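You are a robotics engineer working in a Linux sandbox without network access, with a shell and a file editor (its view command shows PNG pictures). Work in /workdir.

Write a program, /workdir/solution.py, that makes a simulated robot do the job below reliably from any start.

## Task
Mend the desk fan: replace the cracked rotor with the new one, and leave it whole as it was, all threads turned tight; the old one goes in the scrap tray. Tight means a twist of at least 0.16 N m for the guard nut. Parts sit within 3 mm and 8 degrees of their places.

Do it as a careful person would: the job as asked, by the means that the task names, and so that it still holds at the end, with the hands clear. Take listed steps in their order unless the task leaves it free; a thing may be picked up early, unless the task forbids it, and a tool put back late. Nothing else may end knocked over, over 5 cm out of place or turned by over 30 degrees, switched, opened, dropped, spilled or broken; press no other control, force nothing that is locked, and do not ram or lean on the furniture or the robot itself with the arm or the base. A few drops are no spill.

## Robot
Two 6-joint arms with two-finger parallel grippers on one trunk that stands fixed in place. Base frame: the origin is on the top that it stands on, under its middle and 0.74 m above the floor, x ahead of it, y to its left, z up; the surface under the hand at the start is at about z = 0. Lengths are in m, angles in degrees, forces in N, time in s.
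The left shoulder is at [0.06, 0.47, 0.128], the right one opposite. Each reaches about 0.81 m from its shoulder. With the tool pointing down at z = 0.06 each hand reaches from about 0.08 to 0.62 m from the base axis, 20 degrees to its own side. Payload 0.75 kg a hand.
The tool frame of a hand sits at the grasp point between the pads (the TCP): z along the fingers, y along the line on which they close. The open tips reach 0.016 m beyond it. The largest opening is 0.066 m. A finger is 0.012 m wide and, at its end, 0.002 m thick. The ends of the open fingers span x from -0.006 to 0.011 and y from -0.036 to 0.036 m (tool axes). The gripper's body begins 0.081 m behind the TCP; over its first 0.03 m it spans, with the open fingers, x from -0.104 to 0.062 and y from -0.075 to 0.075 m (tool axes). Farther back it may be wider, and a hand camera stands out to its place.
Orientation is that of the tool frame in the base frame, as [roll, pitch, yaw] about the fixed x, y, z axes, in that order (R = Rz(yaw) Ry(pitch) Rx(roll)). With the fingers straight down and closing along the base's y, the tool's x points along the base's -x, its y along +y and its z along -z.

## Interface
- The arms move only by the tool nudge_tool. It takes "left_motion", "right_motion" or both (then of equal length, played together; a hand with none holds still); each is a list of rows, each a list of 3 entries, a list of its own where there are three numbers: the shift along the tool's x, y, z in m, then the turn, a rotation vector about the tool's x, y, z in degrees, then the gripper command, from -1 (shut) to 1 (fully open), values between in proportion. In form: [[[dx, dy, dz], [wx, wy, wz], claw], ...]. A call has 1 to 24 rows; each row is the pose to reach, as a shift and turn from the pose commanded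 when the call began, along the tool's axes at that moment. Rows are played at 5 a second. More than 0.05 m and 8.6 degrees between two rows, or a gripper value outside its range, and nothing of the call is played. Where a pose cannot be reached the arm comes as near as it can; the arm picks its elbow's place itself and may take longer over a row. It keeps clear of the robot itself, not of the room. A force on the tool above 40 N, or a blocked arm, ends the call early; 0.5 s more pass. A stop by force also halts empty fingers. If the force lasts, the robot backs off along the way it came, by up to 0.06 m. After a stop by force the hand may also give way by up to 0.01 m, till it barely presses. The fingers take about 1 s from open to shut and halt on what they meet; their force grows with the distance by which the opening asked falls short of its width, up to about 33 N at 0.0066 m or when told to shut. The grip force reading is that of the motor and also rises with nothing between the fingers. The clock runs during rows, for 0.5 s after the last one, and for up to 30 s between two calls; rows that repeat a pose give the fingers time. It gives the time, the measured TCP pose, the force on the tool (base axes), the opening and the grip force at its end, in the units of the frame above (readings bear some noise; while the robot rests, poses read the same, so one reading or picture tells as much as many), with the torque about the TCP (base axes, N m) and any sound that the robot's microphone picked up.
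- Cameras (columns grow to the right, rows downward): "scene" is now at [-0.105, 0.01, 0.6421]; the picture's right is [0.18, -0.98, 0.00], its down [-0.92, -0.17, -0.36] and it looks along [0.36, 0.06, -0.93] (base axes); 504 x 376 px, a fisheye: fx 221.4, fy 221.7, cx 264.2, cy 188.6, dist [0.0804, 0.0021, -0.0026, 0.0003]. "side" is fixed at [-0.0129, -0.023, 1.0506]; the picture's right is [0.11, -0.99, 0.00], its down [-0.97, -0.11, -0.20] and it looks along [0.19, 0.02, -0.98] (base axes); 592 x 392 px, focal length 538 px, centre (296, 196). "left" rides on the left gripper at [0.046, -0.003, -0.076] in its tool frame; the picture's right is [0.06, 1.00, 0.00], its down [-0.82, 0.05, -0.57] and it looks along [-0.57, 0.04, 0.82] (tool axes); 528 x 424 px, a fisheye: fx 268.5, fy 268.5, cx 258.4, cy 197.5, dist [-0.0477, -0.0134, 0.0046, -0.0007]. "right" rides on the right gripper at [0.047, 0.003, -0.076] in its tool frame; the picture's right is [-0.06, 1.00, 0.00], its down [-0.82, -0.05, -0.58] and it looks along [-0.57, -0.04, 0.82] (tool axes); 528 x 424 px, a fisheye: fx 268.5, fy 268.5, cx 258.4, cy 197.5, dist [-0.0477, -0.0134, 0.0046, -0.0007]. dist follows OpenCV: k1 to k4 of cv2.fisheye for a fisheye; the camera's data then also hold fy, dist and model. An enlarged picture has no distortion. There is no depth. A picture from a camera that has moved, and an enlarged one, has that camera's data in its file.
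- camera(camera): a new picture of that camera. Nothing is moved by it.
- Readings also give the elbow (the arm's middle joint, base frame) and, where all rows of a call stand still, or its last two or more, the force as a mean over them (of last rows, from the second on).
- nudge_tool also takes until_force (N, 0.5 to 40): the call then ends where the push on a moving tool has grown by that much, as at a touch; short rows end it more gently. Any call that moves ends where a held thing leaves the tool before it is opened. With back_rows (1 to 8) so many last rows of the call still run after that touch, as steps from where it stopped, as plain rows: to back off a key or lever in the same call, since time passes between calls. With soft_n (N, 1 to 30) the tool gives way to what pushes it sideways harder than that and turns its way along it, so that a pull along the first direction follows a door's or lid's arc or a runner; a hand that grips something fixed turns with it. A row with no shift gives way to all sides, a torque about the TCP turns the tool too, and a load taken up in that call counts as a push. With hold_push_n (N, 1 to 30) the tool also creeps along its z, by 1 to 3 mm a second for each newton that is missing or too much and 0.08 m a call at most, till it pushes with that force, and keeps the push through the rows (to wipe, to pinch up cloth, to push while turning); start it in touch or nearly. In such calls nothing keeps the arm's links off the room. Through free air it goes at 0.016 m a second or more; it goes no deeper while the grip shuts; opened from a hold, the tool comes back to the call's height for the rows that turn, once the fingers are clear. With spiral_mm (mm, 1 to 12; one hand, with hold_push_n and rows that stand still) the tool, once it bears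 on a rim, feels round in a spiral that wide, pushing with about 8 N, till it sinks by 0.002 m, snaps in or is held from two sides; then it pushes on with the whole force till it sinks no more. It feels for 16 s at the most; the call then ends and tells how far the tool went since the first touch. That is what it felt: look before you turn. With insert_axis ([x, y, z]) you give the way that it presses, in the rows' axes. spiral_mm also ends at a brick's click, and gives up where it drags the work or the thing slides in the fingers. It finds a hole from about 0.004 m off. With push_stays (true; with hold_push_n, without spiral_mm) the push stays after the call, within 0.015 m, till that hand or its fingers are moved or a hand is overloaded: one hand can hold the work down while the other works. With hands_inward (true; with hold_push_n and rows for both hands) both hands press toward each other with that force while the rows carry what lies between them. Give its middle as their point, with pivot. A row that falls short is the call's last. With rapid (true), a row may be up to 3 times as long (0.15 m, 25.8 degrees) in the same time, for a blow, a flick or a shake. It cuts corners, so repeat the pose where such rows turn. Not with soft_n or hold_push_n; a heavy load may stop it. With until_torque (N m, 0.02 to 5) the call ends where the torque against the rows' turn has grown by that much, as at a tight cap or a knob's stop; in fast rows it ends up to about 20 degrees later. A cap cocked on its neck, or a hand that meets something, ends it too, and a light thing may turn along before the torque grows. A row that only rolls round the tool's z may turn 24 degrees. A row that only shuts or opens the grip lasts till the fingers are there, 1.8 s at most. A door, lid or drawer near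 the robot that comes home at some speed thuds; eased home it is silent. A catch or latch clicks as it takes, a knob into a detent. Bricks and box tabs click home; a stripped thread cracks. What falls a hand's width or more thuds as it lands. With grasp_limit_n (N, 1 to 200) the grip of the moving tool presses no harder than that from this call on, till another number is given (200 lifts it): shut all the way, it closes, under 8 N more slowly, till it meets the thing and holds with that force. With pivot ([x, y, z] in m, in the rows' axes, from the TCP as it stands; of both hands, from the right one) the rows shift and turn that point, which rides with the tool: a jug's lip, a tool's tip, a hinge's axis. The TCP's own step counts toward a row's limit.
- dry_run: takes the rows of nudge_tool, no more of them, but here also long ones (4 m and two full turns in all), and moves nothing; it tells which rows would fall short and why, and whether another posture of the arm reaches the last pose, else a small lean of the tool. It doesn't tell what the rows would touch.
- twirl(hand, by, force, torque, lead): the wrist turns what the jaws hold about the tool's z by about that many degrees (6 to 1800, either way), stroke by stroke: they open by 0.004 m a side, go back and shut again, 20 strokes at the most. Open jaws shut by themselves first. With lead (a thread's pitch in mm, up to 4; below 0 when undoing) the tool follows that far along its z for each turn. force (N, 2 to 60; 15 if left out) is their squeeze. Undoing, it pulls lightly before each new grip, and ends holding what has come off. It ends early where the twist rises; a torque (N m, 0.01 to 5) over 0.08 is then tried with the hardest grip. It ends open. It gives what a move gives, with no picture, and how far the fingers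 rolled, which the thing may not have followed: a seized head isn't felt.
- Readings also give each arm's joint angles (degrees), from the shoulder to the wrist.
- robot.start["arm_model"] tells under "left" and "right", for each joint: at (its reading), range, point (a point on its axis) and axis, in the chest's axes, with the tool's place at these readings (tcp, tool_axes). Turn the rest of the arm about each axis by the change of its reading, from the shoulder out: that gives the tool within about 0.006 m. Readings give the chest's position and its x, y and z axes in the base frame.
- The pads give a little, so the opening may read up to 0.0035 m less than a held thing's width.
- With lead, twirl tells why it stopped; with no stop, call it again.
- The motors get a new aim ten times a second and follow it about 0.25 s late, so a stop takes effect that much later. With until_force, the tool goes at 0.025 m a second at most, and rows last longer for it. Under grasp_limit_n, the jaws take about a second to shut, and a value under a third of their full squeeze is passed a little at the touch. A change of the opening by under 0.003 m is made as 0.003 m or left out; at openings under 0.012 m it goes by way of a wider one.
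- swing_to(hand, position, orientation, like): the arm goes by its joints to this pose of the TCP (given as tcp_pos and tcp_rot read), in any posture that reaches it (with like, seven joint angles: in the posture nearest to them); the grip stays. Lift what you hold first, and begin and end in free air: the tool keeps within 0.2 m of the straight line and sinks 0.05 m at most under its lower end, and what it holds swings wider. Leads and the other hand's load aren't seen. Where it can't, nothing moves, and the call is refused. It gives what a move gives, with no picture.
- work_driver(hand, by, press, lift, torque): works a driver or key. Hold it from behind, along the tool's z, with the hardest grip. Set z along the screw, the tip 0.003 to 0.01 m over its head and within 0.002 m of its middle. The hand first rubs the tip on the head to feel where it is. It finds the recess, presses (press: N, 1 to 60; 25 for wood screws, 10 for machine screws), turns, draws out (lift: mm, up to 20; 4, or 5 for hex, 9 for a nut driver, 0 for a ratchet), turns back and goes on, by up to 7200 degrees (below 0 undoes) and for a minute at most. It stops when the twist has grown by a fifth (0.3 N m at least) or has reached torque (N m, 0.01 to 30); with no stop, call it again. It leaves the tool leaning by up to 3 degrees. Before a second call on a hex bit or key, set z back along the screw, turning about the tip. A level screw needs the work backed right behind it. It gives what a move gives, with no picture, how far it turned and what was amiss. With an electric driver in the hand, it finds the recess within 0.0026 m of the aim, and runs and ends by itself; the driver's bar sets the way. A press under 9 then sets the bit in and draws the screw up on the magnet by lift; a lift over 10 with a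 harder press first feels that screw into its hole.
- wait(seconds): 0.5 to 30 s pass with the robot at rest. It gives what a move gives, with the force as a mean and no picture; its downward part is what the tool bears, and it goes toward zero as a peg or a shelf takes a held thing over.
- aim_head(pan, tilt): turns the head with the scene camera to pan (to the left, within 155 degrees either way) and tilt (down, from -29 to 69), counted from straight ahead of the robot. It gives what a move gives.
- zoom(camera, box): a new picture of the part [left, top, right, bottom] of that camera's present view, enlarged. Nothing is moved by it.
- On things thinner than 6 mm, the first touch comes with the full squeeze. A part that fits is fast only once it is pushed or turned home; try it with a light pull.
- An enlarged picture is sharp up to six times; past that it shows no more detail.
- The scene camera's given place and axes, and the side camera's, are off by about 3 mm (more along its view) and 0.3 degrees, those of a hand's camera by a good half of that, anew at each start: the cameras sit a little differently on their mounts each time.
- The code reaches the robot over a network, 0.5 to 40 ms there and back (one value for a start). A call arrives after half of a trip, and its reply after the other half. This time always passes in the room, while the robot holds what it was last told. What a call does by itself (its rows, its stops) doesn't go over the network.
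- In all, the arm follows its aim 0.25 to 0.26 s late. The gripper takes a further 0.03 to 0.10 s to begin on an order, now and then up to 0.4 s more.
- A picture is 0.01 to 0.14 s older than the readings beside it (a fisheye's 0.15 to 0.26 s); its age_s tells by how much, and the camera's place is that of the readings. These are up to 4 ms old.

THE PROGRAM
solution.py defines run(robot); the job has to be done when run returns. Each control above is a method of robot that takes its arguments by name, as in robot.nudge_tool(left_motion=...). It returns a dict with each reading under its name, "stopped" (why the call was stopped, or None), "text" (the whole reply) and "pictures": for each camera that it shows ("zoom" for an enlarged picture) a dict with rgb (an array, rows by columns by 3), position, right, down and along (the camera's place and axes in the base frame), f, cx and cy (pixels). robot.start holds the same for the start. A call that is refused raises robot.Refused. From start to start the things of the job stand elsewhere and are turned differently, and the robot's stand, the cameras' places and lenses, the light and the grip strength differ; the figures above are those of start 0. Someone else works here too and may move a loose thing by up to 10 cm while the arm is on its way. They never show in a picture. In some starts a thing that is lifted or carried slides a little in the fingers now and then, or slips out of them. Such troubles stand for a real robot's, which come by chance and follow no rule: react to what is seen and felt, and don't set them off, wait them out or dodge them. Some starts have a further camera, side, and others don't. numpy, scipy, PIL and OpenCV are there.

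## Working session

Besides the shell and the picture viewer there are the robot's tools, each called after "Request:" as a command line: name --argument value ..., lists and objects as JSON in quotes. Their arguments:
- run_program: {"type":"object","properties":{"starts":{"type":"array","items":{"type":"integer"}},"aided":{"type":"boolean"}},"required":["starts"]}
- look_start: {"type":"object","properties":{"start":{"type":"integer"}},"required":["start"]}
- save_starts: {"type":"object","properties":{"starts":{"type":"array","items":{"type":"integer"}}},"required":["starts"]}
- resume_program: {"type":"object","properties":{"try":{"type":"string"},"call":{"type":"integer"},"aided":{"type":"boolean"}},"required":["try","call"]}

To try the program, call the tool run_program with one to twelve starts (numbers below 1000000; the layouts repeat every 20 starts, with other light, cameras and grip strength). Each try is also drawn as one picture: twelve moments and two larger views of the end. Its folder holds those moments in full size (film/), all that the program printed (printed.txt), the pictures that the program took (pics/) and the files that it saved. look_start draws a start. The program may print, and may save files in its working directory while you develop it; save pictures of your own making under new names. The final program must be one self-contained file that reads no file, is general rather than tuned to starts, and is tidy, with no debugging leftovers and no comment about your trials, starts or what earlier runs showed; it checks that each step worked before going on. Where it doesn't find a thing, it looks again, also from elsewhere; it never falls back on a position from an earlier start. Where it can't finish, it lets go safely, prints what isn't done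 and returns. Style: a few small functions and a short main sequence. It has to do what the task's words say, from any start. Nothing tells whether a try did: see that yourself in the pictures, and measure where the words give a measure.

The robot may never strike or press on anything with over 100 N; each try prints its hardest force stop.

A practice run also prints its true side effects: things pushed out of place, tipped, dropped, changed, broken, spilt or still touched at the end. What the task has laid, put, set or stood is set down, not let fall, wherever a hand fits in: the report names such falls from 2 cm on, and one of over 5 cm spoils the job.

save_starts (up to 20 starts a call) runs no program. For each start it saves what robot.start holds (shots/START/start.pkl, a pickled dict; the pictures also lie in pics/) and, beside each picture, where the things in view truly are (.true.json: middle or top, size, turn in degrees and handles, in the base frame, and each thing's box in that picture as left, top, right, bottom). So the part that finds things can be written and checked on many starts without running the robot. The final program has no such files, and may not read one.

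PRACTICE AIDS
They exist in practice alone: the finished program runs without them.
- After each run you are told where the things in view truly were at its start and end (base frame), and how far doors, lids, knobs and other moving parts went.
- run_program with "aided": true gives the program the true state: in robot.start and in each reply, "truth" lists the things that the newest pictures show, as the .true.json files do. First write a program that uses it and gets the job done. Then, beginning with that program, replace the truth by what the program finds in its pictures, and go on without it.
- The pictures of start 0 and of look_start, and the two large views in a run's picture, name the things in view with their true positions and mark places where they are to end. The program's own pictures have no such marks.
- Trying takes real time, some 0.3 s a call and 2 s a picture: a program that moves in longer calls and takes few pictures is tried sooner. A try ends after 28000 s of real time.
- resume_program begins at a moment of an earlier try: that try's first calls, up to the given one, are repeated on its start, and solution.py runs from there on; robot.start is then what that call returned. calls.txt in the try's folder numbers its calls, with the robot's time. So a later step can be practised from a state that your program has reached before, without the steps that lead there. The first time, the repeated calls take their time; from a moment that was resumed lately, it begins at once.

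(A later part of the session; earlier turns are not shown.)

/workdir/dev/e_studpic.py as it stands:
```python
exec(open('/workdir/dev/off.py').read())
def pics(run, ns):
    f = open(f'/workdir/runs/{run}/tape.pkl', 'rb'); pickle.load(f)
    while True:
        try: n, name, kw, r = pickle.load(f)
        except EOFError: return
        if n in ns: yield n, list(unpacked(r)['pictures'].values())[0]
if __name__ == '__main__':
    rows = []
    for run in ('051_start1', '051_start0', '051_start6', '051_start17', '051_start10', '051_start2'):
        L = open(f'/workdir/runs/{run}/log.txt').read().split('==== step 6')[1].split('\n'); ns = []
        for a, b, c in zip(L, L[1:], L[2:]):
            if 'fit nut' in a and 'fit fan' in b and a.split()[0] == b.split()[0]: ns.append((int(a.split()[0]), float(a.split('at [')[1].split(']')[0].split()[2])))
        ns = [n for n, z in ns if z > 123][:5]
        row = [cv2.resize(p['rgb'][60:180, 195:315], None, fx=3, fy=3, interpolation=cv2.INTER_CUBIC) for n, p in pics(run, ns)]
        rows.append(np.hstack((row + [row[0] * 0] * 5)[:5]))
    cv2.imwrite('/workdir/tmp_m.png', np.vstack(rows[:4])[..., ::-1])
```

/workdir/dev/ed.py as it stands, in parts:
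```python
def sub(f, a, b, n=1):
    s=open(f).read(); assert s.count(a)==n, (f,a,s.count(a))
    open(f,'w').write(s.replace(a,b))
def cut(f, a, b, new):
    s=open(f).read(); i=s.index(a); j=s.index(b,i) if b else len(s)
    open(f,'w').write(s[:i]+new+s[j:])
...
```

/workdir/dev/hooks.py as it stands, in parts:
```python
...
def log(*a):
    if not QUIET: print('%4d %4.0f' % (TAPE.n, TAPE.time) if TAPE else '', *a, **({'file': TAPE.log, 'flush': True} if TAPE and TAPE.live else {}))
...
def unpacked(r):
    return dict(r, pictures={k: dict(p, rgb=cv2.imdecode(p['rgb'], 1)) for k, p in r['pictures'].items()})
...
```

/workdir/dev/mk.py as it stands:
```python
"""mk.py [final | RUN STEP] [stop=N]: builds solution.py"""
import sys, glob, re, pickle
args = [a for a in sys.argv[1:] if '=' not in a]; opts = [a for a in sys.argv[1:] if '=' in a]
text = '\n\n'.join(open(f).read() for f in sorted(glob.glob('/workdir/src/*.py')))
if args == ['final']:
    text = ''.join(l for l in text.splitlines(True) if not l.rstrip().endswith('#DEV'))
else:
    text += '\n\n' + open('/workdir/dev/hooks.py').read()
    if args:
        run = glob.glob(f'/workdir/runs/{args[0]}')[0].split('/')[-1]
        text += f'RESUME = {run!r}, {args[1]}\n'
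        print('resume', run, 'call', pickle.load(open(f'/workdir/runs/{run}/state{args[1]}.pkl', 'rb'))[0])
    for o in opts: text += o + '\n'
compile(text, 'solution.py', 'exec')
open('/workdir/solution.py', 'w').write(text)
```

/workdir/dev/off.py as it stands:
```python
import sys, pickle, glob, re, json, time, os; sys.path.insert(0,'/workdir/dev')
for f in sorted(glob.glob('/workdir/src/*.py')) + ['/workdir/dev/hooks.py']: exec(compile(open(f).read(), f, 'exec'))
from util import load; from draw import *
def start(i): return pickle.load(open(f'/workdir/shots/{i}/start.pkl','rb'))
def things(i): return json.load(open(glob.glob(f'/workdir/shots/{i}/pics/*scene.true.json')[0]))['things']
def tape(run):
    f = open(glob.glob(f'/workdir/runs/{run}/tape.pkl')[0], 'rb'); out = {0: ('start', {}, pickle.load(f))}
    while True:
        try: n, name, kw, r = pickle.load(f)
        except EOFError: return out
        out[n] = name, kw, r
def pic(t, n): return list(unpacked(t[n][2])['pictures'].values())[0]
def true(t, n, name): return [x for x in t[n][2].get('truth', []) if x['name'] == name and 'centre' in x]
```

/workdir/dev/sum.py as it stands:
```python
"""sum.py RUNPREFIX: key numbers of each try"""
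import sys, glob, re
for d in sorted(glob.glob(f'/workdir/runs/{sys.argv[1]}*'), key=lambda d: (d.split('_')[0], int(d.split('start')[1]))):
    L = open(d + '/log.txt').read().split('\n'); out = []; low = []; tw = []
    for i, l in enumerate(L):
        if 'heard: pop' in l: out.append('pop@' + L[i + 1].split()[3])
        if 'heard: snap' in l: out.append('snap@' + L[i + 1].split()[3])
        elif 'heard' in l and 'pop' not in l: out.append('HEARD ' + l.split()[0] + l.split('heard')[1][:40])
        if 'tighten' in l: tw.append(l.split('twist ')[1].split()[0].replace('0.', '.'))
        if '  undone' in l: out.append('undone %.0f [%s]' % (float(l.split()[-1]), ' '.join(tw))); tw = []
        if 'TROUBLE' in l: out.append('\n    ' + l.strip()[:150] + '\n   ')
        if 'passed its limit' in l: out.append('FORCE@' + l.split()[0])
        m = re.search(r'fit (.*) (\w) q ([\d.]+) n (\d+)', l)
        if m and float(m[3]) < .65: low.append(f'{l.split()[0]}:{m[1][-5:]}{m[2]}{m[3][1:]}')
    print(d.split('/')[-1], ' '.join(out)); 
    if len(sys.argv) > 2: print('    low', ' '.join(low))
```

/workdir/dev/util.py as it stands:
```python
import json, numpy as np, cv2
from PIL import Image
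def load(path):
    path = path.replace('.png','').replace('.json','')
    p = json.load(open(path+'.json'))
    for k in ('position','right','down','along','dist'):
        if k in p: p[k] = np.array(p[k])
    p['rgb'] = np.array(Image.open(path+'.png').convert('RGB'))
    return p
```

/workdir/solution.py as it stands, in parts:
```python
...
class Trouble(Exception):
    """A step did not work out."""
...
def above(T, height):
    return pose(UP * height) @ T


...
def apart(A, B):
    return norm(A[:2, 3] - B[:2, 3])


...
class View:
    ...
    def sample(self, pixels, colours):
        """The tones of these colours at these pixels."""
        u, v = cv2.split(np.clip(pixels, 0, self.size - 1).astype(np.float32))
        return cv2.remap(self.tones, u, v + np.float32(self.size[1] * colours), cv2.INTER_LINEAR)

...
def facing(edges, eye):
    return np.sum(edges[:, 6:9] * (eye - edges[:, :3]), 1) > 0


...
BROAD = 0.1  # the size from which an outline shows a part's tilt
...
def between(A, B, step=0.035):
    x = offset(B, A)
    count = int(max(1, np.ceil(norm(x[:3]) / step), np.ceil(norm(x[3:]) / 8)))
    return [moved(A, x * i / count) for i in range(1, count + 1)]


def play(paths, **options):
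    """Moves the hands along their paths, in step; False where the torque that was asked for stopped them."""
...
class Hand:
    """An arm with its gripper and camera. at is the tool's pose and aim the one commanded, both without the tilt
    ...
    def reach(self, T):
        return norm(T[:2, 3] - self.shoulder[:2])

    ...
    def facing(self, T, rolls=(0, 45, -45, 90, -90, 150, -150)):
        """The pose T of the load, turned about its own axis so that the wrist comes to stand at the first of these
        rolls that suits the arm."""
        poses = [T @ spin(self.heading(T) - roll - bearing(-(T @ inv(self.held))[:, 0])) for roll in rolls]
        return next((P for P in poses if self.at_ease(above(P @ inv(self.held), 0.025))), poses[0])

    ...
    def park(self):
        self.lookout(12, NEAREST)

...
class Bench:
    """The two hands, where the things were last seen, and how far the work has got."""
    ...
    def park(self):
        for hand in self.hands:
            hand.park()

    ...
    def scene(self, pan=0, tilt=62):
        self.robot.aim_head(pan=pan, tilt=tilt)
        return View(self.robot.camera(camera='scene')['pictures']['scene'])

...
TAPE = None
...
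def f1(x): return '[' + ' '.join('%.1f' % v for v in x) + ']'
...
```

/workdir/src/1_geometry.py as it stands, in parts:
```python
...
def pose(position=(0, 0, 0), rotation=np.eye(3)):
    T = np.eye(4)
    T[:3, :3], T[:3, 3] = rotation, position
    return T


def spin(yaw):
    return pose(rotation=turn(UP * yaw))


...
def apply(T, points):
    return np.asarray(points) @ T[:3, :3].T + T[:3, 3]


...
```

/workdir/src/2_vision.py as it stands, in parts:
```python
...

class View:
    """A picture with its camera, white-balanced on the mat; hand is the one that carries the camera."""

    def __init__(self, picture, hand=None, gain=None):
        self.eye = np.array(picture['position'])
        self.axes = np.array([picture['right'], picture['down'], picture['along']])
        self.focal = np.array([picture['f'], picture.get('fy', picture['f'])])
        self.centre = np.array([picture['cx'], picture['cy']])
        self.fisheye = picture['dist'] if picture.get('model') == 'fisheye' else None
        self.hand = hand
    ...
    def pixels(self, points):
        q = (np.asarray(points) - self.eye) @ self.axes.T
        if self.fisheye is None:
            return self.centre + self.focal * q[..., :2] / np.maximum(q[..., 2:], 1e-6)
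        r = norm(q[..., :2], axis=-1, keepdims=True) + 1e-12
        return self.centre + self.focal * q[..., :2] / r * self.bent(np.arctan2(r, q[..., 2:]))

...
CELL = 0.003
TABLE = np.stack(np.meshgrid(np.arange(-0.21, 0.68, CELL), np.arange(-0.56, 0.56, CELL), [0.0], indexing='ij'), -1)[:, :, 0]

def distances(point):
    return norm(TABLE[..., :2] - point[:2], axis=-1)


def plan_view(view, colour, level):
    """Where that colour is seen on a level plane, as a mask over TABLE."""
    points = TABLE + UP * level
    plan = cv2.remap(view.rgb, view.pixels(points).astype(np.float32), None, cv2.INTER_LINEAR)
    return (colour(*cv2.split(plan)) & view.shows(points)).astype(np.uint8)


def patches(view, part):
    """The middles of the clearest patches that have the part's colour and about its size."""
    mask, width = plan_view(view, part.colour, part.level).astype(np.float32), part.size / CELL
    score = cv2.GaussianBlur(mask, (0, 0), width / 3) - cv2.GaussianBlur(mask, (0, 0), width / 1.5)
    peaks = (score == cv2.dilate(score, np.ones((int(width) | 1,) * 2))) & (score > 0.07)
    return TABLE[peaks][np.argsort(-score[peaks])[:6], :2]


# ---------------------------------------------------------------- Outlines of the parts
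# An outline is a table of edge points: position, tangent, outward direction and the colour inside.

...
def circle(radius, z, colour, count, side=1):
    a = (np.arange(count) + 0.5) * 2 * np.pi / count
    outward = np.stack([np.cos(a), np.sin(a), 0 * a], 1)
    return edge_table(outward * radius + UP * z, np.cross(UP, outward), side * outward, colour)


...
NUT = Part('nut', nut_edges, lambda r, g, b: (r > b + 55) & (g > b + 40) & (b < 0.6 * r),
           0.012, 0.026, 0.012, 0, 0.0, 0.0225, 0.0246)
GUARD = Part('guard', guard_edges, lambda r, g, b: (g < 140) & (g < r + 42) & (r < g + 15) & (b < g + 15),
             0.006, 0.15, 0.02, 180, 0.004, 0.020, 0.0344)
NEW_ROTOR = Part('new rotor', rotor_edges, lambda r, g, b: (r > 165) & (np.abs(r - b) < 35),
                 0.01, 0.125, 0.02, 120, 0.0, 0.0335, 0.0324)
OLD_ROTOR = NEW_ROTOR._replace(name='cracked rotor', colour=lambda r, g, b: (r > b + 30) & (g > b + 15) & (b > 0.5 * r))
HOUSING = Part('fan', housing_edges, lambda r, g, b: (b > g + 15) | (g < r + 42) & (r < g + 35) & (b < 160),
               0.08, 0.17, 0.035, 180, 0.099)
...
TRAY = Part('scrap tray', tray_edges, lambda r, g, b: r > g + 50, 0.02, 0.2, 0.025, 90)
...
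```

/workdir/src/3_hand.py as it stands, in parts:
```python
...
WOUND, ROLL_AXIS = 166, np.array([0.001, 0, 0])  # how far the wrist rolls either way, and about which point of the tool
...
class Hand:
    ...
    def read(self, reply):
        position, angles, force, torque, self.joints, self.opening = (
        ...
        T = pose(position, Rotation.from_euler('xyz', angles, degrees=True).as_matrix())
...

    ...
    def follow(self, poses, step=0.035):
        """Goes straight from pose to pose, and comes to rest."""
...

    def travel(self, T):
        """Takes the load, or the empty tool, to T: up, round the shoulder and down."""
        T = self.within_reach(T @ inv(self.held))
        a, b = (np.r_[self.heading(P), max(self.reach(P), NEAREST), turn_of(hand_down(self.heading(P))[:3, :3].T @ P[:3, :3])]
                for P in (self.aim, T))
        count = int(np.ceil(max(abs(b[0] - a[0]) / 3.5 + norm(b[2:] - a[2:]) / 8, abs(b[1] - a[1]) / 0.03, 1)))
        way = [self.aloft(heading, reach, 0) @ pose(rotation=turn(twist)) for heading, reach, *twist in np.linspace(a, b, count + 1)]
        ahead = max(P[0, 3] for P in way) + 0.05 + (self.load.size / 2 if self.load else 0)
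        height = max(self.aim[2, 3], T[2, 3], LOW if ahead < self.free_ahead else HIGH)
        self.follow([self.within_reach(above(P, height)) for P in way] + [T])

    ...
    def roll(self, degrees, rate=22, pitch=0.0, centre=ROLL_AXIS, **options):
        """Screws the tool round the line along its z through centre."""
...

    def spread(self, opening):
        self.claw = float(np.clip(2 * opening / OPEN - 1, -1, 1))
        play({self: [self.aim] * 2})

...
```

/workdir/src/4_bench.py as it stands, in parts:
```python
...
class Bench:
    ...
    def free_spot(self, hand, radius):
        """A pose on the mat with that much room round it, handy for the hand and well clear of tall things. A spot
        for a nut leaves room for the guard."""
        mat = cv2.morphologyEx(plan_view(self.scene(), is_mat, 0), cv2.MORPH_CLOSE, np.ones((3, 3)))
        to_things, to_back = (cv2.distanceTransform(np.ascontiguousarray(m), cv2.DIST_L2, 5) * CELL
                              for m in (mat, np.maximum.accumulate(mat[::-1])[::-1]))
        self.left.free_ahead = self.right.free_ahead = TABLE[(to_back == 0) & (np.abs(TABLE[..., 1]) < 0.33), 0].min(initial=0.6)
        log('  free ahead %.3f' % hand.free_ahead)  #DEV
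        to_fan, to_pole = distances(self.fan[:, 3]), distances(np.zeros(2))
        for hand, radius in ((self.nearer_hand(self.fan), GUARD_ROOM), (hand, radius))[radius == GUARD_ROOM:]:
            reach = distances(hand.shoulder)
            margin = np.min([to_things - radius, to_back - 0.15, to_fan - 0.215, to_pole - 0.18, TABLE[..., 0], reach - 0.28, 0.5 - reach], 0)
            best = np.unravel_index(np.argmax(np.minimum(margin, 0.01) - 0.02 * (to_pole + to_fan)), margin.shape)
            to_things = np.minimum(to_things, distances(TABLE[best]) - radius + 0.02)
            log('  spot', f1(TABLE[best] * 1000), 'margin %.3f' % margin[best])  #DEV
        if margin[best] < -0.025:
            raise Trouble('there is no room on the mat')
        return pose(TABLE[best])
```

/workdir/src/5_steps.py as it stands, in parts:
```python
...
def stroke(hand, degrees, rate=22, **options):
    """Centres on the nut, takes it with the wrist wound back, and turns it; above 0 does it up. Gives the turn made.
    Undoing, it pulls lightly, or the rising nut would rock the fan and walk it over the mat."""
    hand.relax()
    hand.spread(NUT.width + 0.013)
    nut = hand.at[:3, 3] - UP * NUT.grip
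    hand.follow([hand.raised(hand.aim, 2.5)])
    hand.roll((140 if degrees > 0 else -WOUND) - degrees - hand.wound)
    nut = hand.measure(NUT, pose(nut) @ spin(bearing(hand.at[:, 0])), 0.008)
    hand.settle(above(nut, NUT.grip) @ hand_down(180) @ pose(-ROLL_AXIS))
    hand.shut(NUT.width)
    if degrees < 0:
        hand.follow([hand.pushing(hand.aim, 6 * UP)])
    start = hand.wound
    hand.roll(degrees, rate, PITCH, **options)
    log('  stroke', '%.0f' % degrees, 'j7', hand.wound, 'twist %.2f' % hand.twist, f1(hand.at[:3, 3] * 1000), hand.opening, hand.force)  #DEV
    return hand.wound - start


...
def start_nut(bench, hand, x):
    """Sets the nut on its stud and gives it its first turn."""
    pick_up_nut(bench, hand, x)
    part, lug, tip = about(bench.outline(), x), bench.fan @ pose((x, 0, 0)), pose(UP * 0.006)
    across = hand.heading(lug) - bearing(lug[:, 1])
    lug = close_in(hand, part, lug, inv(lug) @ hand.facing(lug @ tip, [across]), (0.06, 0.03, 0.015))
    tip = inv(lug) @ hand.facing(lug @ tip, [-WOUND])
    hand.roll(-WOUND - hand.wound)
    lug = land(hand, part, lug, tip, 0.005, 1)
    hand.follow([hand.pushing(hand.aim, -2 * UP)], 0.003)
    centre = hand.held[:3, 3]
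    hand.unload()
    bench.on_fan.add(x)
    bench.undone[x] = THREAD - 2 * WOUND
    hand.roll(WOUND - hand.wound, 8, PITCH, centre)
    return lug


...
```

```bash
cd /workdir; cat > dev/e_leaf.py <<'E'
exec(open('/workdir/dev/off.py').read())
for i in sorted(int(d.split('/')[-1]) for d in glob.glob('/workdir/shots/*'))[:20]:
    t = things(i); L = [x for x in t if x['name'] == 'leaflet']; F = [x for x in t if x['name'] == 'desk fan']
    if L: print(i, {k: v for k, v in L[0].items() if k not in ('name', 'box')}, F and F[0]['centre'])
E
python3 dev/e_leaf.py | cut -c1-220; grep -h "free ahead" runs/053*/log.txt runs/055*/log.txt | awk '{print $NF}' | uniq | tr '\n' ' '; cat dev/ed.py
```

```text
0 {'centre': [0.475, 0.102, 0.133], 'size': [0.42, 0.193, 0.265], 'yaw': -76.0, 'tilt': 0, 'foot_top_z': [0.0, 0.265]} [0.182, -0.021, 0.053]
1 {'centre': [0.596, 0.017, 0.133], 'size': [0.42, 0.193, 0.265], 'yaw': -92.0, 'tilt': 0, 'foot_top_z': [0.0, 0.265]} [0.292, 0.001, 0.053]
2 {'centre': [0.529, -0.003, 0.133], 'size': [0.42, 0.193, 0.265], 'yaw': -91.0, 'tilt': 0, 'foot_top_z': [0.0, 0.265]} [0.278, -0.084, 0.053]
3 {'centre': [0.51, 0.028, 0.133], 'size': [0.42, 0.193, 0.265], 'yaw': -97.0, 'tilt': 0, 'foot_top_z': [0.0, 0.265]} [0.201, -0.033, 0.053]
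4 {'centre': [0.587, -0.12, 0.133], 'size': [0.42, 0.193, 0.265], 'yaw': -93.0, 'tilt': 0, 'foot_top_z': [0.0, 0.265]} [0.343, -0.041, 0.053]
5 {'centre': [0.606, -0.013, 0.133], 'size': [0.42, 0.193, 0.265], 'yaw': -94.0, 'tilt': 0, 'foot_top_z': [0.0, 0.265]} [0.368, -0.021, 0.053]
6 {'centre': [0.553, 0.049, 0.133], 'size': [0.42, 0.193, 0.265], 'yaw': -87.0, 'tilt': 0, 'foot_top_z': [0.0, 0.265]} [0.274, -0.044, 0.053]
7 {'centre': [0.511, -0.151, 0.133], 'size': [0.42, 0.193, 0.265], 'yaw': -88.0, 'tilt': 0, 'foot_top_z': [0.0, 0.265]} [0.301, -0.021, 0.053]
8 {'centre': [0.524, -0.015, 0.133], 'size': [0.42, 0.193, 0.265], 'yaw': -96.0, 'tilt': 0, 'foot_top_z': [0.0, 0.265]} [0.206, 0.027, 0.053]
9 {'centre': [0.586, 0.089, 0.133], 'size': [0.42, 0.193, 0.265], 'yaw': -96.0, 'tilt': 0, 'foot_top_z': [0.0, 0.265]} [0.308, -0.007, 0.053]
10 {'centre': [0.554, 0.089, 0.133], 'size': [0.42, 0.193, 0.265], 'yaw': -87.0, 'tilt': 0, 'foot_top_z': [0.0, 0.265]} [0.324, 0.072, 0.053]
11 {'centre': [0.535, 0.104, 0.133], 'size': [0.42, 0.193, 0.265], 'yaw': -97.0, 'tilt': 0, 'foot_top_z': [0.0, 0.265]} [0.236, -0.013, 0.053]
12 {'centre': [0.52, 0.004, 0.133], 'size': [0.42, 0.193, 0.265], 'yaw': -91.0, 'tilt': 0, 'foot_top_z': [0.0, 0.265]} [0.282, -0.047, 0.053]
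13 {'centre': [0.562, -0.047, 0.133], 'size': [0.42, 0.193, 0.265], 'yaw': -90.0, 'tilt': 0, 'foot_top_z': [0.0, 0.265]} [0.315, -0.054, 0.053]
14 {'centre': [0.622, 0.042, 0.133], 'size': [0.42, 0.193, 0.265], 'yaw': -90.0, 'tilt': 0, 'foot_top_z': [0.0, 0.265]} [0.367, 0.022, 0.053]
15 {'centre': [0.572, -0.091, 0.133], 'size': [0.42, 0.193, 0.265], 'yaw': -82.0, 'tilt': 0, 'foot_top_z': [0.0, 0.265]} [0.303, -0.092, 0.053]
16 {'centre': [0.614, 0.083, 0.133], 'size': [0.42, 0.193, 0.265], 'yaw': -87.0, 'tilt': 0, 'foot_top_z': [0.0, 0.265]} [0.345, 0.054, 0.053]
17 {'centre': [0.563, -0.071, 0.133], 'size': [0.42, 0.193, 0.265], 'yaw': -88.0, 'tilt': 0, 'foot_top_z': [0.0, 0.265]} [0.318, -0.048, 0.053]
18 {'centre': [0.546, -0.013, 0.133], 'size': [0.42, 0.193, 0.265], 'yaw': -87.0, 'tilt': 0, 'foot_top_z': [0.0, 0.265]} [0.28, -0.03, 0.053]
19 {'centre': [0.6, -0.002, 0.133], 'size': [0.42, 0.193, 0.265], 'yaw': -90.0, 'tilt': 0, 'foot_top_z': [0.0, 0.265]} [0.203, -0.065, 0.053]
0.501 0.282 0.285 0.294 0.297 0.303 0.483 0.423 0.222 0.228 0.231 0.258 0.252 0.258 0.309 0.366 0.384 0.453 0.516 0.453 0.507 0.291 0.297 0.243 0.270 0.273 0.276 0.279 0.261 0.267 0.270 def sub(f, a, b, n=1):
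    s=open(f).read(); assert s.count(a)==n, (f,a,s.count(a))
    open(f,'w').write(s.replace(a,b))
def cut(f, a, b, new):
    s=open(f).read(); i=s.index(a); j=s.index(b,i) if b else len(s)
    open(f,'w').write(s[:i]+new+s[j:])
G,V,H,B,S=(f'/workdir/src/{n}.py' for n in ('1_geometry','2_vision','3_hand','4_bench','5_steps'))
```

```bash
cd /workdir; cat > dev/e_lean.py <<'E'
exec(open('/workdir/dev/e_studpic.py').read().split("if __name__")[0])
n, p = next(pics('055_start50', [596]))
v = View(p); im = cv2.resize(p['rgb'], None, fx=3, fy=3, interpolation=cv2.INTER_CUBIC)
c = pose((0.554, 0.089, 0)) @ spin(3)
for x, col in ((-0.0965, (255, 0, 0)), (-0.05, (0, 255, 0)), (0, (0, 0, 255)), (0.05, (255, 0, 255))):
    for z in (0, 0.265):
        uv = v.pixels(apply(c, [(x, y, z) for y in np.linspace(-0.21, 0.21, 30)])) * 3 + 1
        for q in uv: cv2.circle(im, tuple(q.astype(int).tolist()), 2, col, -1)
cv2.imwrite('/workdir/tmp_m.png', im[60:560, 400:1100, ::-1])
E
python3 dev/e_lean.py
```

```text
(no output)
```

View /workdir/tmp_m.png

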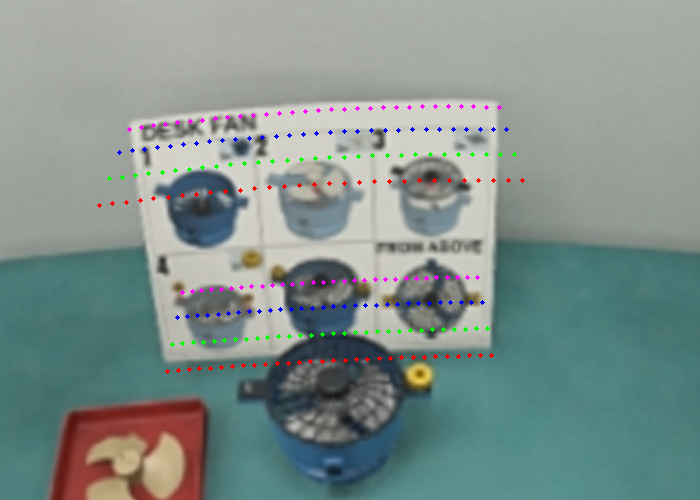

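```bash
cd /workdir; python3 - <<'E'
exec(open('dev/ed.py').read())
sub(V, "np.arange(-0.56, 0.56, CELL)", "np.arange(-0.68, 0.68, CELL)")
sub(V, '''class View:
''', '''def is_paper(r, g, b):
    return (r > 130) & (g < 1.2 * r) & (b > 0.8 * r)


class View:
''')
cut(V, "def patches(view, part):", "# ---------------------------------------------------------------- Outlines", '''def patches(view, part):
    """The middles of the clearest patches that have the part's colour and about its size, and are not printed."""
    def share(colour, blur):
        return cv2.GaussianBlur(plan_view(view, colour, part.level).astype(np.float32), (0, 0), blur * part.size / CELL)
    score = share(part.colour, 0.33) - share(part.colour, 0.67)
    peaks = (score == cv2.dilate(score, np.ones((int(part.size / CELL) | 1,) * 2))) & (score > 0.07) & (share(is_paper, 1) < 0.4)
    return TABLE[peaks][np.argsort(-score[peaks])[:6], :2]


''')
sub(H, '''    def spread(self, opening):''', '''    def wind(self, angle):
        """Rolls the wrist to that angle, and comes to rest."""
        self.roll(angle - self.wound)
        self.follow([self.aim])

    def spread(self, opening):''')
sub(S, "hand.roll((140 if degrees > 0 else -WOUND) - degrees - hand.wound)", "hand.wind((140 if degrees > 0 else -WOUND) - degrees)")
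sub(S, "hand.roll(-WOUND - hand.wound)", "hand.wind(-WOUND)")
sub(H, "ahead = max(P[0, 3] for P in way) + 0.05 + (self.load.size / 2 if self.load else 0)", "ahead = max(P[0, 3] for P in way) + 0.04 + (self.load.size / 2 if self.load else 0)")
sub(B, '''        self.left.free_ahead = self.right.free_ahead = TABLE[(to_back == 0) & (np.abs(TABLE[..., 1]) < 0.33), 0].min(initial=0.6)
        log('  free ahead %.3f' % hand.free_ahead)  #DEV
        to_fan, to_pole = distances(self.fan[:, 3]), distances(np.zeros(2))
''', '''        to_fan, to_pole = distances(self.fan[:, 3]), distances(np.zeros(2))
        back = (to_back == 0) & (to_fan > 0.2) & (np.abs(TABLE[..., 1]) < 0.33)
        self.left.free_ahead = self.right.free_ahead = TABLE[back, 0].min(initial=0.6)
        log('  free ahead %.3f' % hand.free_ahead)  #DEV
''')
E
cat > dev/e_patch.py <<'E'
exec(open('/workdir/dev/e_studpic.py').read().split("if __name__")[0])
def cands(view, part):
    def share(colour, blur):
        return cv2.GaussianBlur(plan_view(view, colour, part.level).astype(np.float32), (0, 0), blur * part.size / CELL)
    score = share(part.colour, 0.33) - share(part.colour, 0.67)
    peaks = (score == cv2.dilate(score, np.ones((int(part.size / CELL) | 1,) * 2))) & (score > 0.07)
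    o = np.argsort(-score[peaks])[:8]
    return TABLE[peaks][o, :2], score[peaks][o], share(is_paper, 1)[peaks][o]
names = {'fan': 'desk fan', 'guard': 'fan guard', 'nut': 'guard nut'}
for run in sys.argv[1:]:
    f = open(f'/workdir/runs/{run}/tape.pkl', 'rb'); pickle.load(f); out = {}
    while True:
        try: n, name, kw, r = pickle.load(f)
        except EOFError: break
        if name == 'camera' and kw['camera'] == 'scene' and n % 3 == 0:
            v = View(unpacked(r)['pictures']['scene'])
            for part in (NUT, GUARD, NEW_ROTOR, OLD_ROTOR, HOUSING, TRAY):
                tr = [t['centre'] for t in r['truth'] if t['name'] == names.get(part.name, part.name) and 'centre' in t and (t['centre'][2] < .06)]
                L = [t['centre'] for t in r['truth'] if t['name'] == 'leaflet']
                for xy, s, p in zip(*cands(v, part)):
                    if any(norm(xy - t[:2]) < .04 for t in tr): out.setdefault(part.name, []).append(p)
                    elif part is NUT and L and xy[0] > L[0][0] - .06 and abs(xy[1] - L[0][1]) < .3: out.setdefault('printed', []).append(p)
    print(run, {k: ('%.2f' % (min(v) if k == 'printed' else max(v)), len(v)) for k, v in out.items()})
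E
time timeout 550 python3 dev/e_patch.py 055_start50 055_start57 055_start47 055_start44 053_start21 053_start25 053_start29 053_start31 053_start32 053_start35 053_start38
```

```text
055_start50 {'printed': ('0.59', 35), 'nut': ('0.03', 9), 'new rotor': ('0.12', 4), 'fan': ('0.26', 7), 'scrap tray': ('0.11', 7), 'guard': ('0.09', 1), 'cracked rotor': ('0.05', 3)}
055_start57 {'new rotor': ('0.11', 3), 'fan': ('0.22', 9), 'scrap tray': ('0.10', 9), 'nut': ('0.02', 10), 'guard': ('0.07', 2), 'cracked rotor': ('0.03', 8)}
055_start47 {'printed': ('0.55', 54), 'nut': ('0.02', 14), 'new rotor': ('0.21', 8), 'fan': ('0.24', 9), 'scrap tray': ('0.07', 9), 'guard': ('0.10', 4), 'cracked rotor': ('0.02', 3)}
055_start44 {'printed': ('0.51', 42), 'new rotor': ('0.11', 7), 'fan': ('0.21', 7), 'scrap tray': ('0.08', 7), 'nut': ('0.02', 9), 'guard': ('0.06', 2)}
053_start21 {'nut': ('0.03', 14), 'new rotor': ('0.12', 8), 'fan': ('0.17', 9), 'scrap tray': ('0.09', 9), 'guard': ('0.16', 4), 'cracked rotor': ('0.02', 3)}
053_start25 {'new rotor': ('0.15', 4), 'fan': ('0.23', 6), 'scrap tray': ('0.10', 6), 'nut': ('0.02', 6), 'cracked rotor': ('0.03', 2)}
053_start29 {'new rotor': ('0.11', 5), 'fan': ('0.18', 9), 'scrap tray': ('0.11', 9), 'nut': ('0.01', 10), 'guard': ('0.10', 1), 'cracked rotor': ('0.03', 4)}
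053_start31 {'nut': ('0.02', 6), 'printed': ('0.60', 26), 'new rotor': ('0.14', 2), 'fan': ('0.17', 5), 'scrap tray': ('0.13', 5), 'guard': ('0.09', 1), 'cracked rotor': ('0.04', 3)}
053_start32 {'new rotor': ('0.14', 9), 'fan': ('0.24', 9), 'scrap tray': ('0.11', 11), 'nut': ('0.02', 16), 'guard': ('0.07', 5), 'cracked rotor': ('0.04', 4)}
053_start35 {'printed': ('0.52', 30), 'new rotor': ('0.12', 5), 'fan': ('0.19', 6), 'scrap tray': ('0.11', 6), 'nut': ('0.03', 6), 'guard': ('0.12', 1), 'cracked rotor': ('0.03', 1)}
053_start38 {'nut': ('0.02', 13), 'new rotor': ('0.17', 5), 'fan': ('0.20', 6), 'scrap tray': ('0.07', 7), 'guard': ('0.04', 3), 'cracked rotor': ('0.02', 4)}
real	1m15.657s
user	1m9.482s
sys	0m2.151s
```

```bash
cd /workdir; python3 - <<'E'
exec(open('dev/ed.py').read())
sub('dev/mk.py', "    for o in opts: text += o + '\\n'", "    for o in opts: text += (open('/workdir/dev/' + o[2:]).read() if o.startswith('X=') else o) + '\\n'")
E
cat > dev/x_drop.py <<'E'
import random
DROPS, SHIFT, DROP_PARTS = 1, 0.6, None
X = {}
_set_down, _travel, _free_spot, _restore = set_down, Hand.travel, Bench.free_spot, restore
def restore(bench):
    random.seed(str(TAPE.start['left_tcp_pos']) + str(TAPE.start['left_force']))
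    X.update(bench=bench, carries=0, last=None, shifted=0)
    X['drop'] = set(random.sample(range(8) if DROP_PARTS is None else DROP_PARTS, DROPS))
    return _restore(bench)
def set_down(hand, spot, holder=None):
    name, bench = hand.load.name, X['bench']
    if not holder and random.random() < SHIFT and X.get('mat') is not None and X['shifted'] < 3:
        X['shifted'] += 1
        for _ in range(200):
            a, r = random.uniform(0, 6.28), random.uniform(0.05, 0.1)
            new = pose((r * np.cos(a), r * np.sin(a), 0)) @ spot
            i = np.unravel_index(np.argmin(distances(new[:, 3])), TABLE.shape[:2])
            if X['mat'][i] > (0.115 if hand.load.size > BROAD else 0.035) and 0.22 < hand.reach(new) < 0.56 and apart(new, bench.fan) > 0.19 and norm(new[:2, 3]) > 0.15:
                log('XX shifted', name, f1(spot[:3, 3] * 1000), f1(new[:3, 3] * 1000))
                old = hand.facing(above(spot, hand.load.rest))
                _set_down(hand, new)
                hand.put[name] = old
                return
    _set_down(hand, spot, holder)
def free_spot(self, hand, radius):
    mat = cv2.morphologyEx(plan_view(self.scene(), is_mat, 0), cv2.MORPH_CLOSE, np.ones((3, 3)))
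    X['mat'] = cv2.distanceTransform(np.ascontiguousarray(mat), cv2.DIST_L2, 5) * CELL
    return _free_spot(self, hand, radius)
Bench.free_spot = free_spot
def travel(self, T):
    if self.load:
        X['carries'] += 1
        if X['carries'] - 1 in X['drop']:
            def follow(poses, step=0.035):
                del self.follow
                path = [T for A, B in zip([self.aim] + poses, poses) for T in between(A, B, 0.02)]
                play({self: path[:random.randint(1, len(path))]})
                log('XX drop', self.load.name, f1(self.at[:3, 3] * 1000))
                self.spread(self.opening + 0.008); self.spread(0)
                TAPE.wait(seconds=1); self.park(); X['bench'].scene()
                log('XX lies', [(t['name'][-5:], t['centre'], t['tilt']) for t in TAPE.truth if 'centre' in t and self.load.name in t['name'] and 'goal' not in t['name']])
                raise Trouble('dropped for practice')
            self.follow = follow
    _travel(self, T)
Hand.travel = travel
E
python3 - <<'E'
exec(open('/workdir/dev/ed.py').read())
sub('/workdir/dev/sum.py', "if 'TROUBLE' in l:", "if 'TROUBLE' in l or 'XX' in l or '  lie ' in l:")
E
python3 dev/mk.py X=x_drop.py; tail -5 solution.py
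```

```text
                raise Trouble('dropped for practice')
            self.follow = follow
    _travel(self, T)
Hand.travel = travel
```

Request:
run_program --starts '[60,61,62,65,66,67,70,77]' --aided true

```text
start 60: the program ran to its end; ended at 1153 s after 742 calls; force stops 0; side effects: none; picture: runs/056_start60/film.png
truly, at the start (base frame, m): desk fan middle [0.182, -0.021, 0.053], turned -96.0 degrees; fan guard middle [0.182, -0.021, 0.104], turned -96.0 degrees; new rotor middle [0.123, -0.294, 0.014], turned -73.0 degrees; guard nut middle [0.192, 0.068, 0.106], turned -96.0 degrees; guard nut middle [0.172, -0.111, 0.106], turned -96.0 degrees; cracked rotor middle [0.181, -0.023, 0.078], turned -96.0 degrees; scrap tray top [0.173, 0.269, 0.004], turned -82.0 degrees; leaflet middle [0.475, 0.102, 0.133], turned -76.0 degrees; scrap tray middle [0.173, 0.269, 0.015], turned -82.0 degrees
truly, at the end (base frame, m): desk fan middle [0.185, -0.017, 0.053], turned -92.0 degrees; fan guard middle [0.185, -0.016, 0.104], turned -92.0 degrees; new rotor middle [0.184, -0.019, 0.078], turned -63.0 degrees; guard nut middle [0.188, 0.073, 0.107], turned 43.0 degrees; guard nut middle [0.182, -0.107, 0.107], turned 62.0 degrees; cracked rotor middle [0.172, 0.277, 0.018], turned -144.0 degrees; scrap tray top [0.173, 0.267, 0.004], turned -82.0 degrees; scrap tray middle [0.173, 0.267, 0.015], turned -82.0 degrees; leaflet middle [0.475, 0.102, 0.133], turned -76.0 degrees
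Trouble in taking the guard off: dropped for practice
The fan is mended.

start 61: the program ran to its end; ended at 1066 s after 710 calls; force stops 0; side effects: none; picture: runs/056_start61/film.png
truly, at the start (base frame, m): desk fan middle [0.292, 0.001, 0.053], turned -127.0 degrees; fan guard middle [0.292, 0.001, 0.104], turned -127.0 degrees; new rotor middle [0.252, -0.238, 0.014], turned -105.0 degrees; guard nut middle [0.346, 0.073, 0.106], turned -127.0 degrees; guard nut middle [0.237, -0.07, 0.106], turned -127.0 degrees; cracked rotor middle [0.289, 0.001, 0.078], turned -127.0 degrees; scrap tray top [0.26, 0.326, 0.004], turned -105.0 degrees; scrap tray middle [0.26, 0.326, 0.015], turned -105.0 degrees; leaflet middle [0.596, 0.017, 0.133], turned -92.0 degrees
truly, at the end (base frame, m): desk fan middle [0.291, 0.005, 0.053], turned -125.0 degrees; fan guard middle [0.292, 0.005, 0.104], turned -126.0 degrees; new rotor middle [0.29, 0.003, 0.078], turned -96.0 degrees; guard nut middle [0.343, 0.078, 0.107], turned 21.0 degrees; guard nut middle [0.239, -0.068, 0.107], turned 45.0 degrees; cracked rotor middle [0.26, 0.341, 0.018], turned 142.0 degrees; scrap tray top [0.26, 0.326, 0.004], turned -105.0 degrees; scrap tray middle [0.26, 0.326, 0.015], turned -105.0 degrees
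Trouble in taking the right nut off: dropped for practice
The fan is mended.

start 62: the program ran to its end; ended at 1026 s after 707 calls; force stops 0; side effects: none; picture: runs/056_start62/film.png
truly, at the start (base frame, m): desk fan middle [0.278, -0.084, 0.053], turned -112.0 degrees; fan guard middle [0.278, -0.084, 0.104], turned -112.0 degrees; new rotor middle [0.443, -0.346, 0.014], turned -153.0 degrees; guard nut middle [0.312, -0.001, 0.106], turned -112.0 degrees; guard nut middle [0.244, -0.168, 0.106], turned -112.0 degrees; cracked rotor middle [0.276, -0.085, 0.078], turned -112.0 degrees; scrap tray top [0.21, 0.25, 0.004], turned -99.0 degrees; leaflet middle [0.529, -0.003, 0.133], turned -91.0 degrees; scrap tray middle [0.21, 0.25, 0.015], turned -99.0 degrees
truly, at the end (base frame, m): desk fan middle [0.281, -0.076, 0.053], turned -112.0 degrees; fan guard middle [0.281, -0.075, 0.104], turned -112.0 degrees; new rotor middle [0.279, -0.078, 0.078], turned -96.0 degrees; guard nut middle [0.248, -0.16, 0.106], turned -12.0 degrees; guard nut middle [0.261, -0.159, 0.008], turned 147.0 degrees; cracked rotor middle [0.21, 0.249, 0.018], turned -138.0 degrees; scrap tray top [0.21, 0.249, 0.004], turned -99.0 degrees; scrap tray middle [0.21, 0.249, 0.015], turned -99.0 degrees
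Trouble in fitting the new rotor: the new rotor is not where it was
Trouble in doing up the right nut: dropped for practice
Trouble in doing up the left nut: the nut lies out of reach
Trouble in doing up the left nut: the nut lies out of reach
Trouble in doing up the left nut: the nut lies out of reach
Trouble in doing up the left nut: the nut lies out of reach
Trouble in doing up the left nut: the nut lies out of reach
Not done: doing up the left nut, leaving the fan in its place

start 65: the program ran to its end; ended at 1273 s after 827 calls; force stops 0; side effects: none; picture: runs/056_start65/film.png
truly, at the start (base frame, m): desk fan middle [0.368, -0.021, 0.053], turned -95.0 degrees; fan guard middle [0.368, -0.021, 0.104], turned -95.0 degrees; new rotor middle [0.352, -0.235, 0.014], turned -92.0 degrees; guard nut middle [0.376, 0.069, 0.106], turned -95.0 degrees; guard nut middle [0.361, -0.111, 0.106], turned -95.0 degrees; cracked rotor middle [0.366, -0.022, 0.078], turned -95.0 degrees; scrap tray top [0.219, 0.24, 0.004], turned -83.0 degrees; scrap tray middle [0.219, 0.24, 0.015], turned -83.0 degrees; leaflet middle [0.606, -0.013, 0.133], turned -94.0 degrees
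truly, at the end (base frame, m): desk fan middle [0.369, -0.033, 0.053], turned -101.0 degrees; fan guard middle [0.369, -0.032, 0.104], turned -101.0 degrees; new rotor middle [0.368, -0.035, 0.078], turned -64.0 degrees; guard nut middle [0.386, 0.056, 0.107], turned 119.0 degrees; guard nut middle [0.352, -0.121, 0.107], turned 44.0 degrees; cracked rotor middle [0.217, 0.237, 0.018], turned -4.0 degrees; scrap tray top [0.219, 0.24, 0.004], turned -83.0 degrees; scrap tray middle [0.219, 0.24, 0.015], turned -83.0 degrees
Trouble in fitting the new rotor: dropped for practice
Trouble in doing up the right nut: the nut is not where it was
The fan is mended.

start 66: the program ran to its end; ended at 975 s after 675 calls; force stops 0; side effects: none; picture: runs/056_start66/film.png
truly, at the start (base frame, m): desk fan middle [0.274, -0.044, 0.053], turned -140.0 degrees; fan guard middle [0.274, -0.044, 0.104], turned -140.0 degrees; new rotor middle [0.306, -0.29, 0.014], turned -31.0 degrees; guard nut middle [0.343, 0.014, 0.106], turned -140.0 degrees; guard nut middle [0.205, -0.102, 0.106], turned -140.0 degrees; cracked rotor middle [0.272, -0.044, 0.078], turned -140.0 degrees; scrap tray top [0.237, 0.246, 0.004], turned -123.0 degrees; leaflet middle [0.553, 0.049, 0.133], turned -87.0 degrees; scrap tray middle [0.237, 0.246, 0.015], turned -123.0 degrees
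truly, at the end (base frame, m): desk fan middle [0.279, -0.033, 0.053], turned -138.0 degrees; fan guard middle [0.279, -0.032, 0.104], turned -138.0 degrees; new rotor middle [0.28, -0.034, 0.078], turned -3.0 degrees; guard nut middle [-0.018, 0.194, 0.008], turned 150.0 degrees; guard nut middle [0.675, -0.125, 0.008], turned -51.0 degrees; cracked rotor middle [0.235, 0.249, 0.018], turned 172.0 degrees; scrap tray top [0.238, 0.245, 0.004], turned -123.0 degrees; scrap tray middle [0.238, 0.245, 0.015], turned -123.0 degrees
Trouble in taking the right nut off: dropped for practice
Trouble in doing up the right nut: out of reach
Trouble in doing up the right nut: out of reach
Trouble in doing up the right nut: out of reach
Trouble in doing up the right nut: out of reach
Trouble in doing up the right nut: out of reach
Not done: doing up the right nut, doing up the left nut, leaving the fan in its place

start 67: the program ran to its end; ended at 1517 s after 977 calls; force stops 0; side effects: none; picture: runs/056_start67/film.png
truly, at the start (base frame, m): desk fan middle [0.301, -0.021, 0.053], turned -90.0 degrees; fan guard middle [0.301, -0.021, 0.104], turned -90.0 degrees; new rotor middle [0.3, -0.237, 0.014], turned -80.0 degrees; guard nut middle [0.301, 0.069, 0.106], turned -90.0 degrees; guard nut middle [0.3, -0.111, 0.106], turned -90.0 degrees; cracked rotor middle [0.299, -0.023, 0.078], turned -90.0 degrees; scrap tray top [0.286, 0.254, 0.004], turned -111.0 degrees; leaflet middle [0.511, -0.151, 0.133], turned -88.0 degrees; scrap tray middle [0.286, 0.254, 0.015], turned -111.0 degrees
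truly, at the end (base frame, m): desk fan middle [0.288, -0.014, 0.053], turned -99.0 degrees; fan guard middle [0.288, -0.013, 0.104], turned -99.0 degrees; new rotor middle [0.287, -0.016, 0.078], turned -70.0 degrees; guard nut middle [0.302, 0.076, 0.107], turned -30.0 degrees; guard nut middle [0.274, -0.103, 0.106], turned 38.0 degrees; cracked rotor middle [0.285, 0.256, 0.018], turned -80.0 degrees; scrap tray top [0.286, 0.254, 0.004], turned -111.0 degrees; scrap tray middle [0.286, 0.254, 0.015], turned -111.0 degrees; leaflet middle [0.511, -0.151, 0.133], turned -88.0 degrees
Trouble in taking the left nut off: dropped for practice
Trouble in doing up the left nut: the nut has missed its thread
The fan is mended.

start 70: the program ran to its end; ended at 1156 s after 761 calls; force stops 0; side effects: none; picture: runs/056_start70/film.png
truly, at the start (base frame, m): desk fan middle [0.324, 0.072, 0.053], turned -89.0 degrees; fan guard middle [0.324, 0.072, 0.104], turned -89.0 degrees; new rotor middle [0.262, -0.215, 0.014], turned -103.0 degrees; guard nut middle [0.323, 0.162, 0.106], turned -89.0 degrees; guard nut middle [0.326, -0.018, 0.106], turned -89.0 degrees; cracked rotor middle [0.323, 0.07, 0.078], turned -89.0 degrees; scrap tray top [0.272, 0.305, 0.004], turned -85.0 degrees; scrap tray middle [0.272, 0.305, 0.015], turned -85.0 degrees; leaflet middle [0.554, 0.089, 0.133], turned -87.0 degrees
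truly, at the end (base frame, m): desk fan middle [0.324, 0.069, 0.053], turned -86.0 degrees; fan guard middle [0.324, 0.069, 0.104], turned -86.0 degrees; new rotor middle [0.322, 0.067, 0.078], turned -90.0 degrees; guard nut middle [0.318, 0.159, 0.107], turned 52.0 degrees; guard nut middle [0.329, -0.021, 0.106], turned 9.0 degrees; cracked rotor middle [0.27, 0.307, 0.018], turned -119.0 degrees; scrap tray top [0.272, 0.305, 0.004], turned -85.0 degrees; scrap tray middle [0.272, 0.305, 0.015], turned -85.0 degrees; leaflet middle [0.554, 0.089, 0.133], turned -87.0 degrees
Trouble in fitting the new rotor: dropped for practice
The fan is mended.

start 77: the program ran to its end; ended at 874 s after 657 calls; force stops 1, the hardest at 40 N; side effects: none; picture: runs/056_start77/film.png
truly, at the start (base frame, m): desk fan middle [0.318, -0.048, 0.053], turned -87.0 degrees; fan guard middle [0.318, -0.048, 0.104], turned -87.0 degrees; new rotor middle [0.217, -0.305, 0.014], turned 129.0 degrees; guard nut middle [0.314, 0.042, 0.106], turned -87.0 degrees; guard nut middle [0.322, -0.138, 0.106], turned -87.0 degrees; cracked rotor middle [0.317, -0.05, 0.078], turned -87.0 degrees; scrap tray top [0.162, 0.221, 0.004], turned -120.0 degrees; leaflet middle [0.563, -0.071, 0.133], turned -88.0 degrees; scrap tray middle [0.162, 0.221, 0.015], turned -120.0 degrees
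truly, at the end (base frame, m): desk fan middle [0.324, -0.047, 0.053], turned -83.0 degrees; fan guard middle [0.03, -0.236, 0.009], turned 5.0 degrees; new rotor middle [0.318, -0.06, 0.084], turned 139.0 degrees; guard nut middle [0.397, 0.339, 0.008], turned -61.0 degrees; guard nut middle [0.322, -0.293, 0.008], turned -114.0 degrees; cracked rotor middle [0.162, 0.22, 0.018], turned -154.0 degrees; scrap tray top [0.162, 0.221, 0.004], turned -120.0 degrees; scrap tray middle [0.162, 0.221, 0.015], turned -120.0 degrees
Trouble in scrapping the cracked rotor: stopped in row 2 (left hand): the force on the tool passed its limit at 40 N (the readings are from after the stop); the commanded pose is now the measured one
Trouble in fitting the new rotor: dropped for practice
Trouble in fitting the new rotor: the new rotor is not to be seen
Trouble in fitting the new rotor: the new rotor is not to be seen
Trouble in fitting the new rotor: the new rotor is not to be seen
Trouble in fitting the new rotor: the new rotor is not to be seen
Not done: fitting the new rotor, fitting the guard, doing up the right nut, doing up the left nut, leaving the fan in its place
```

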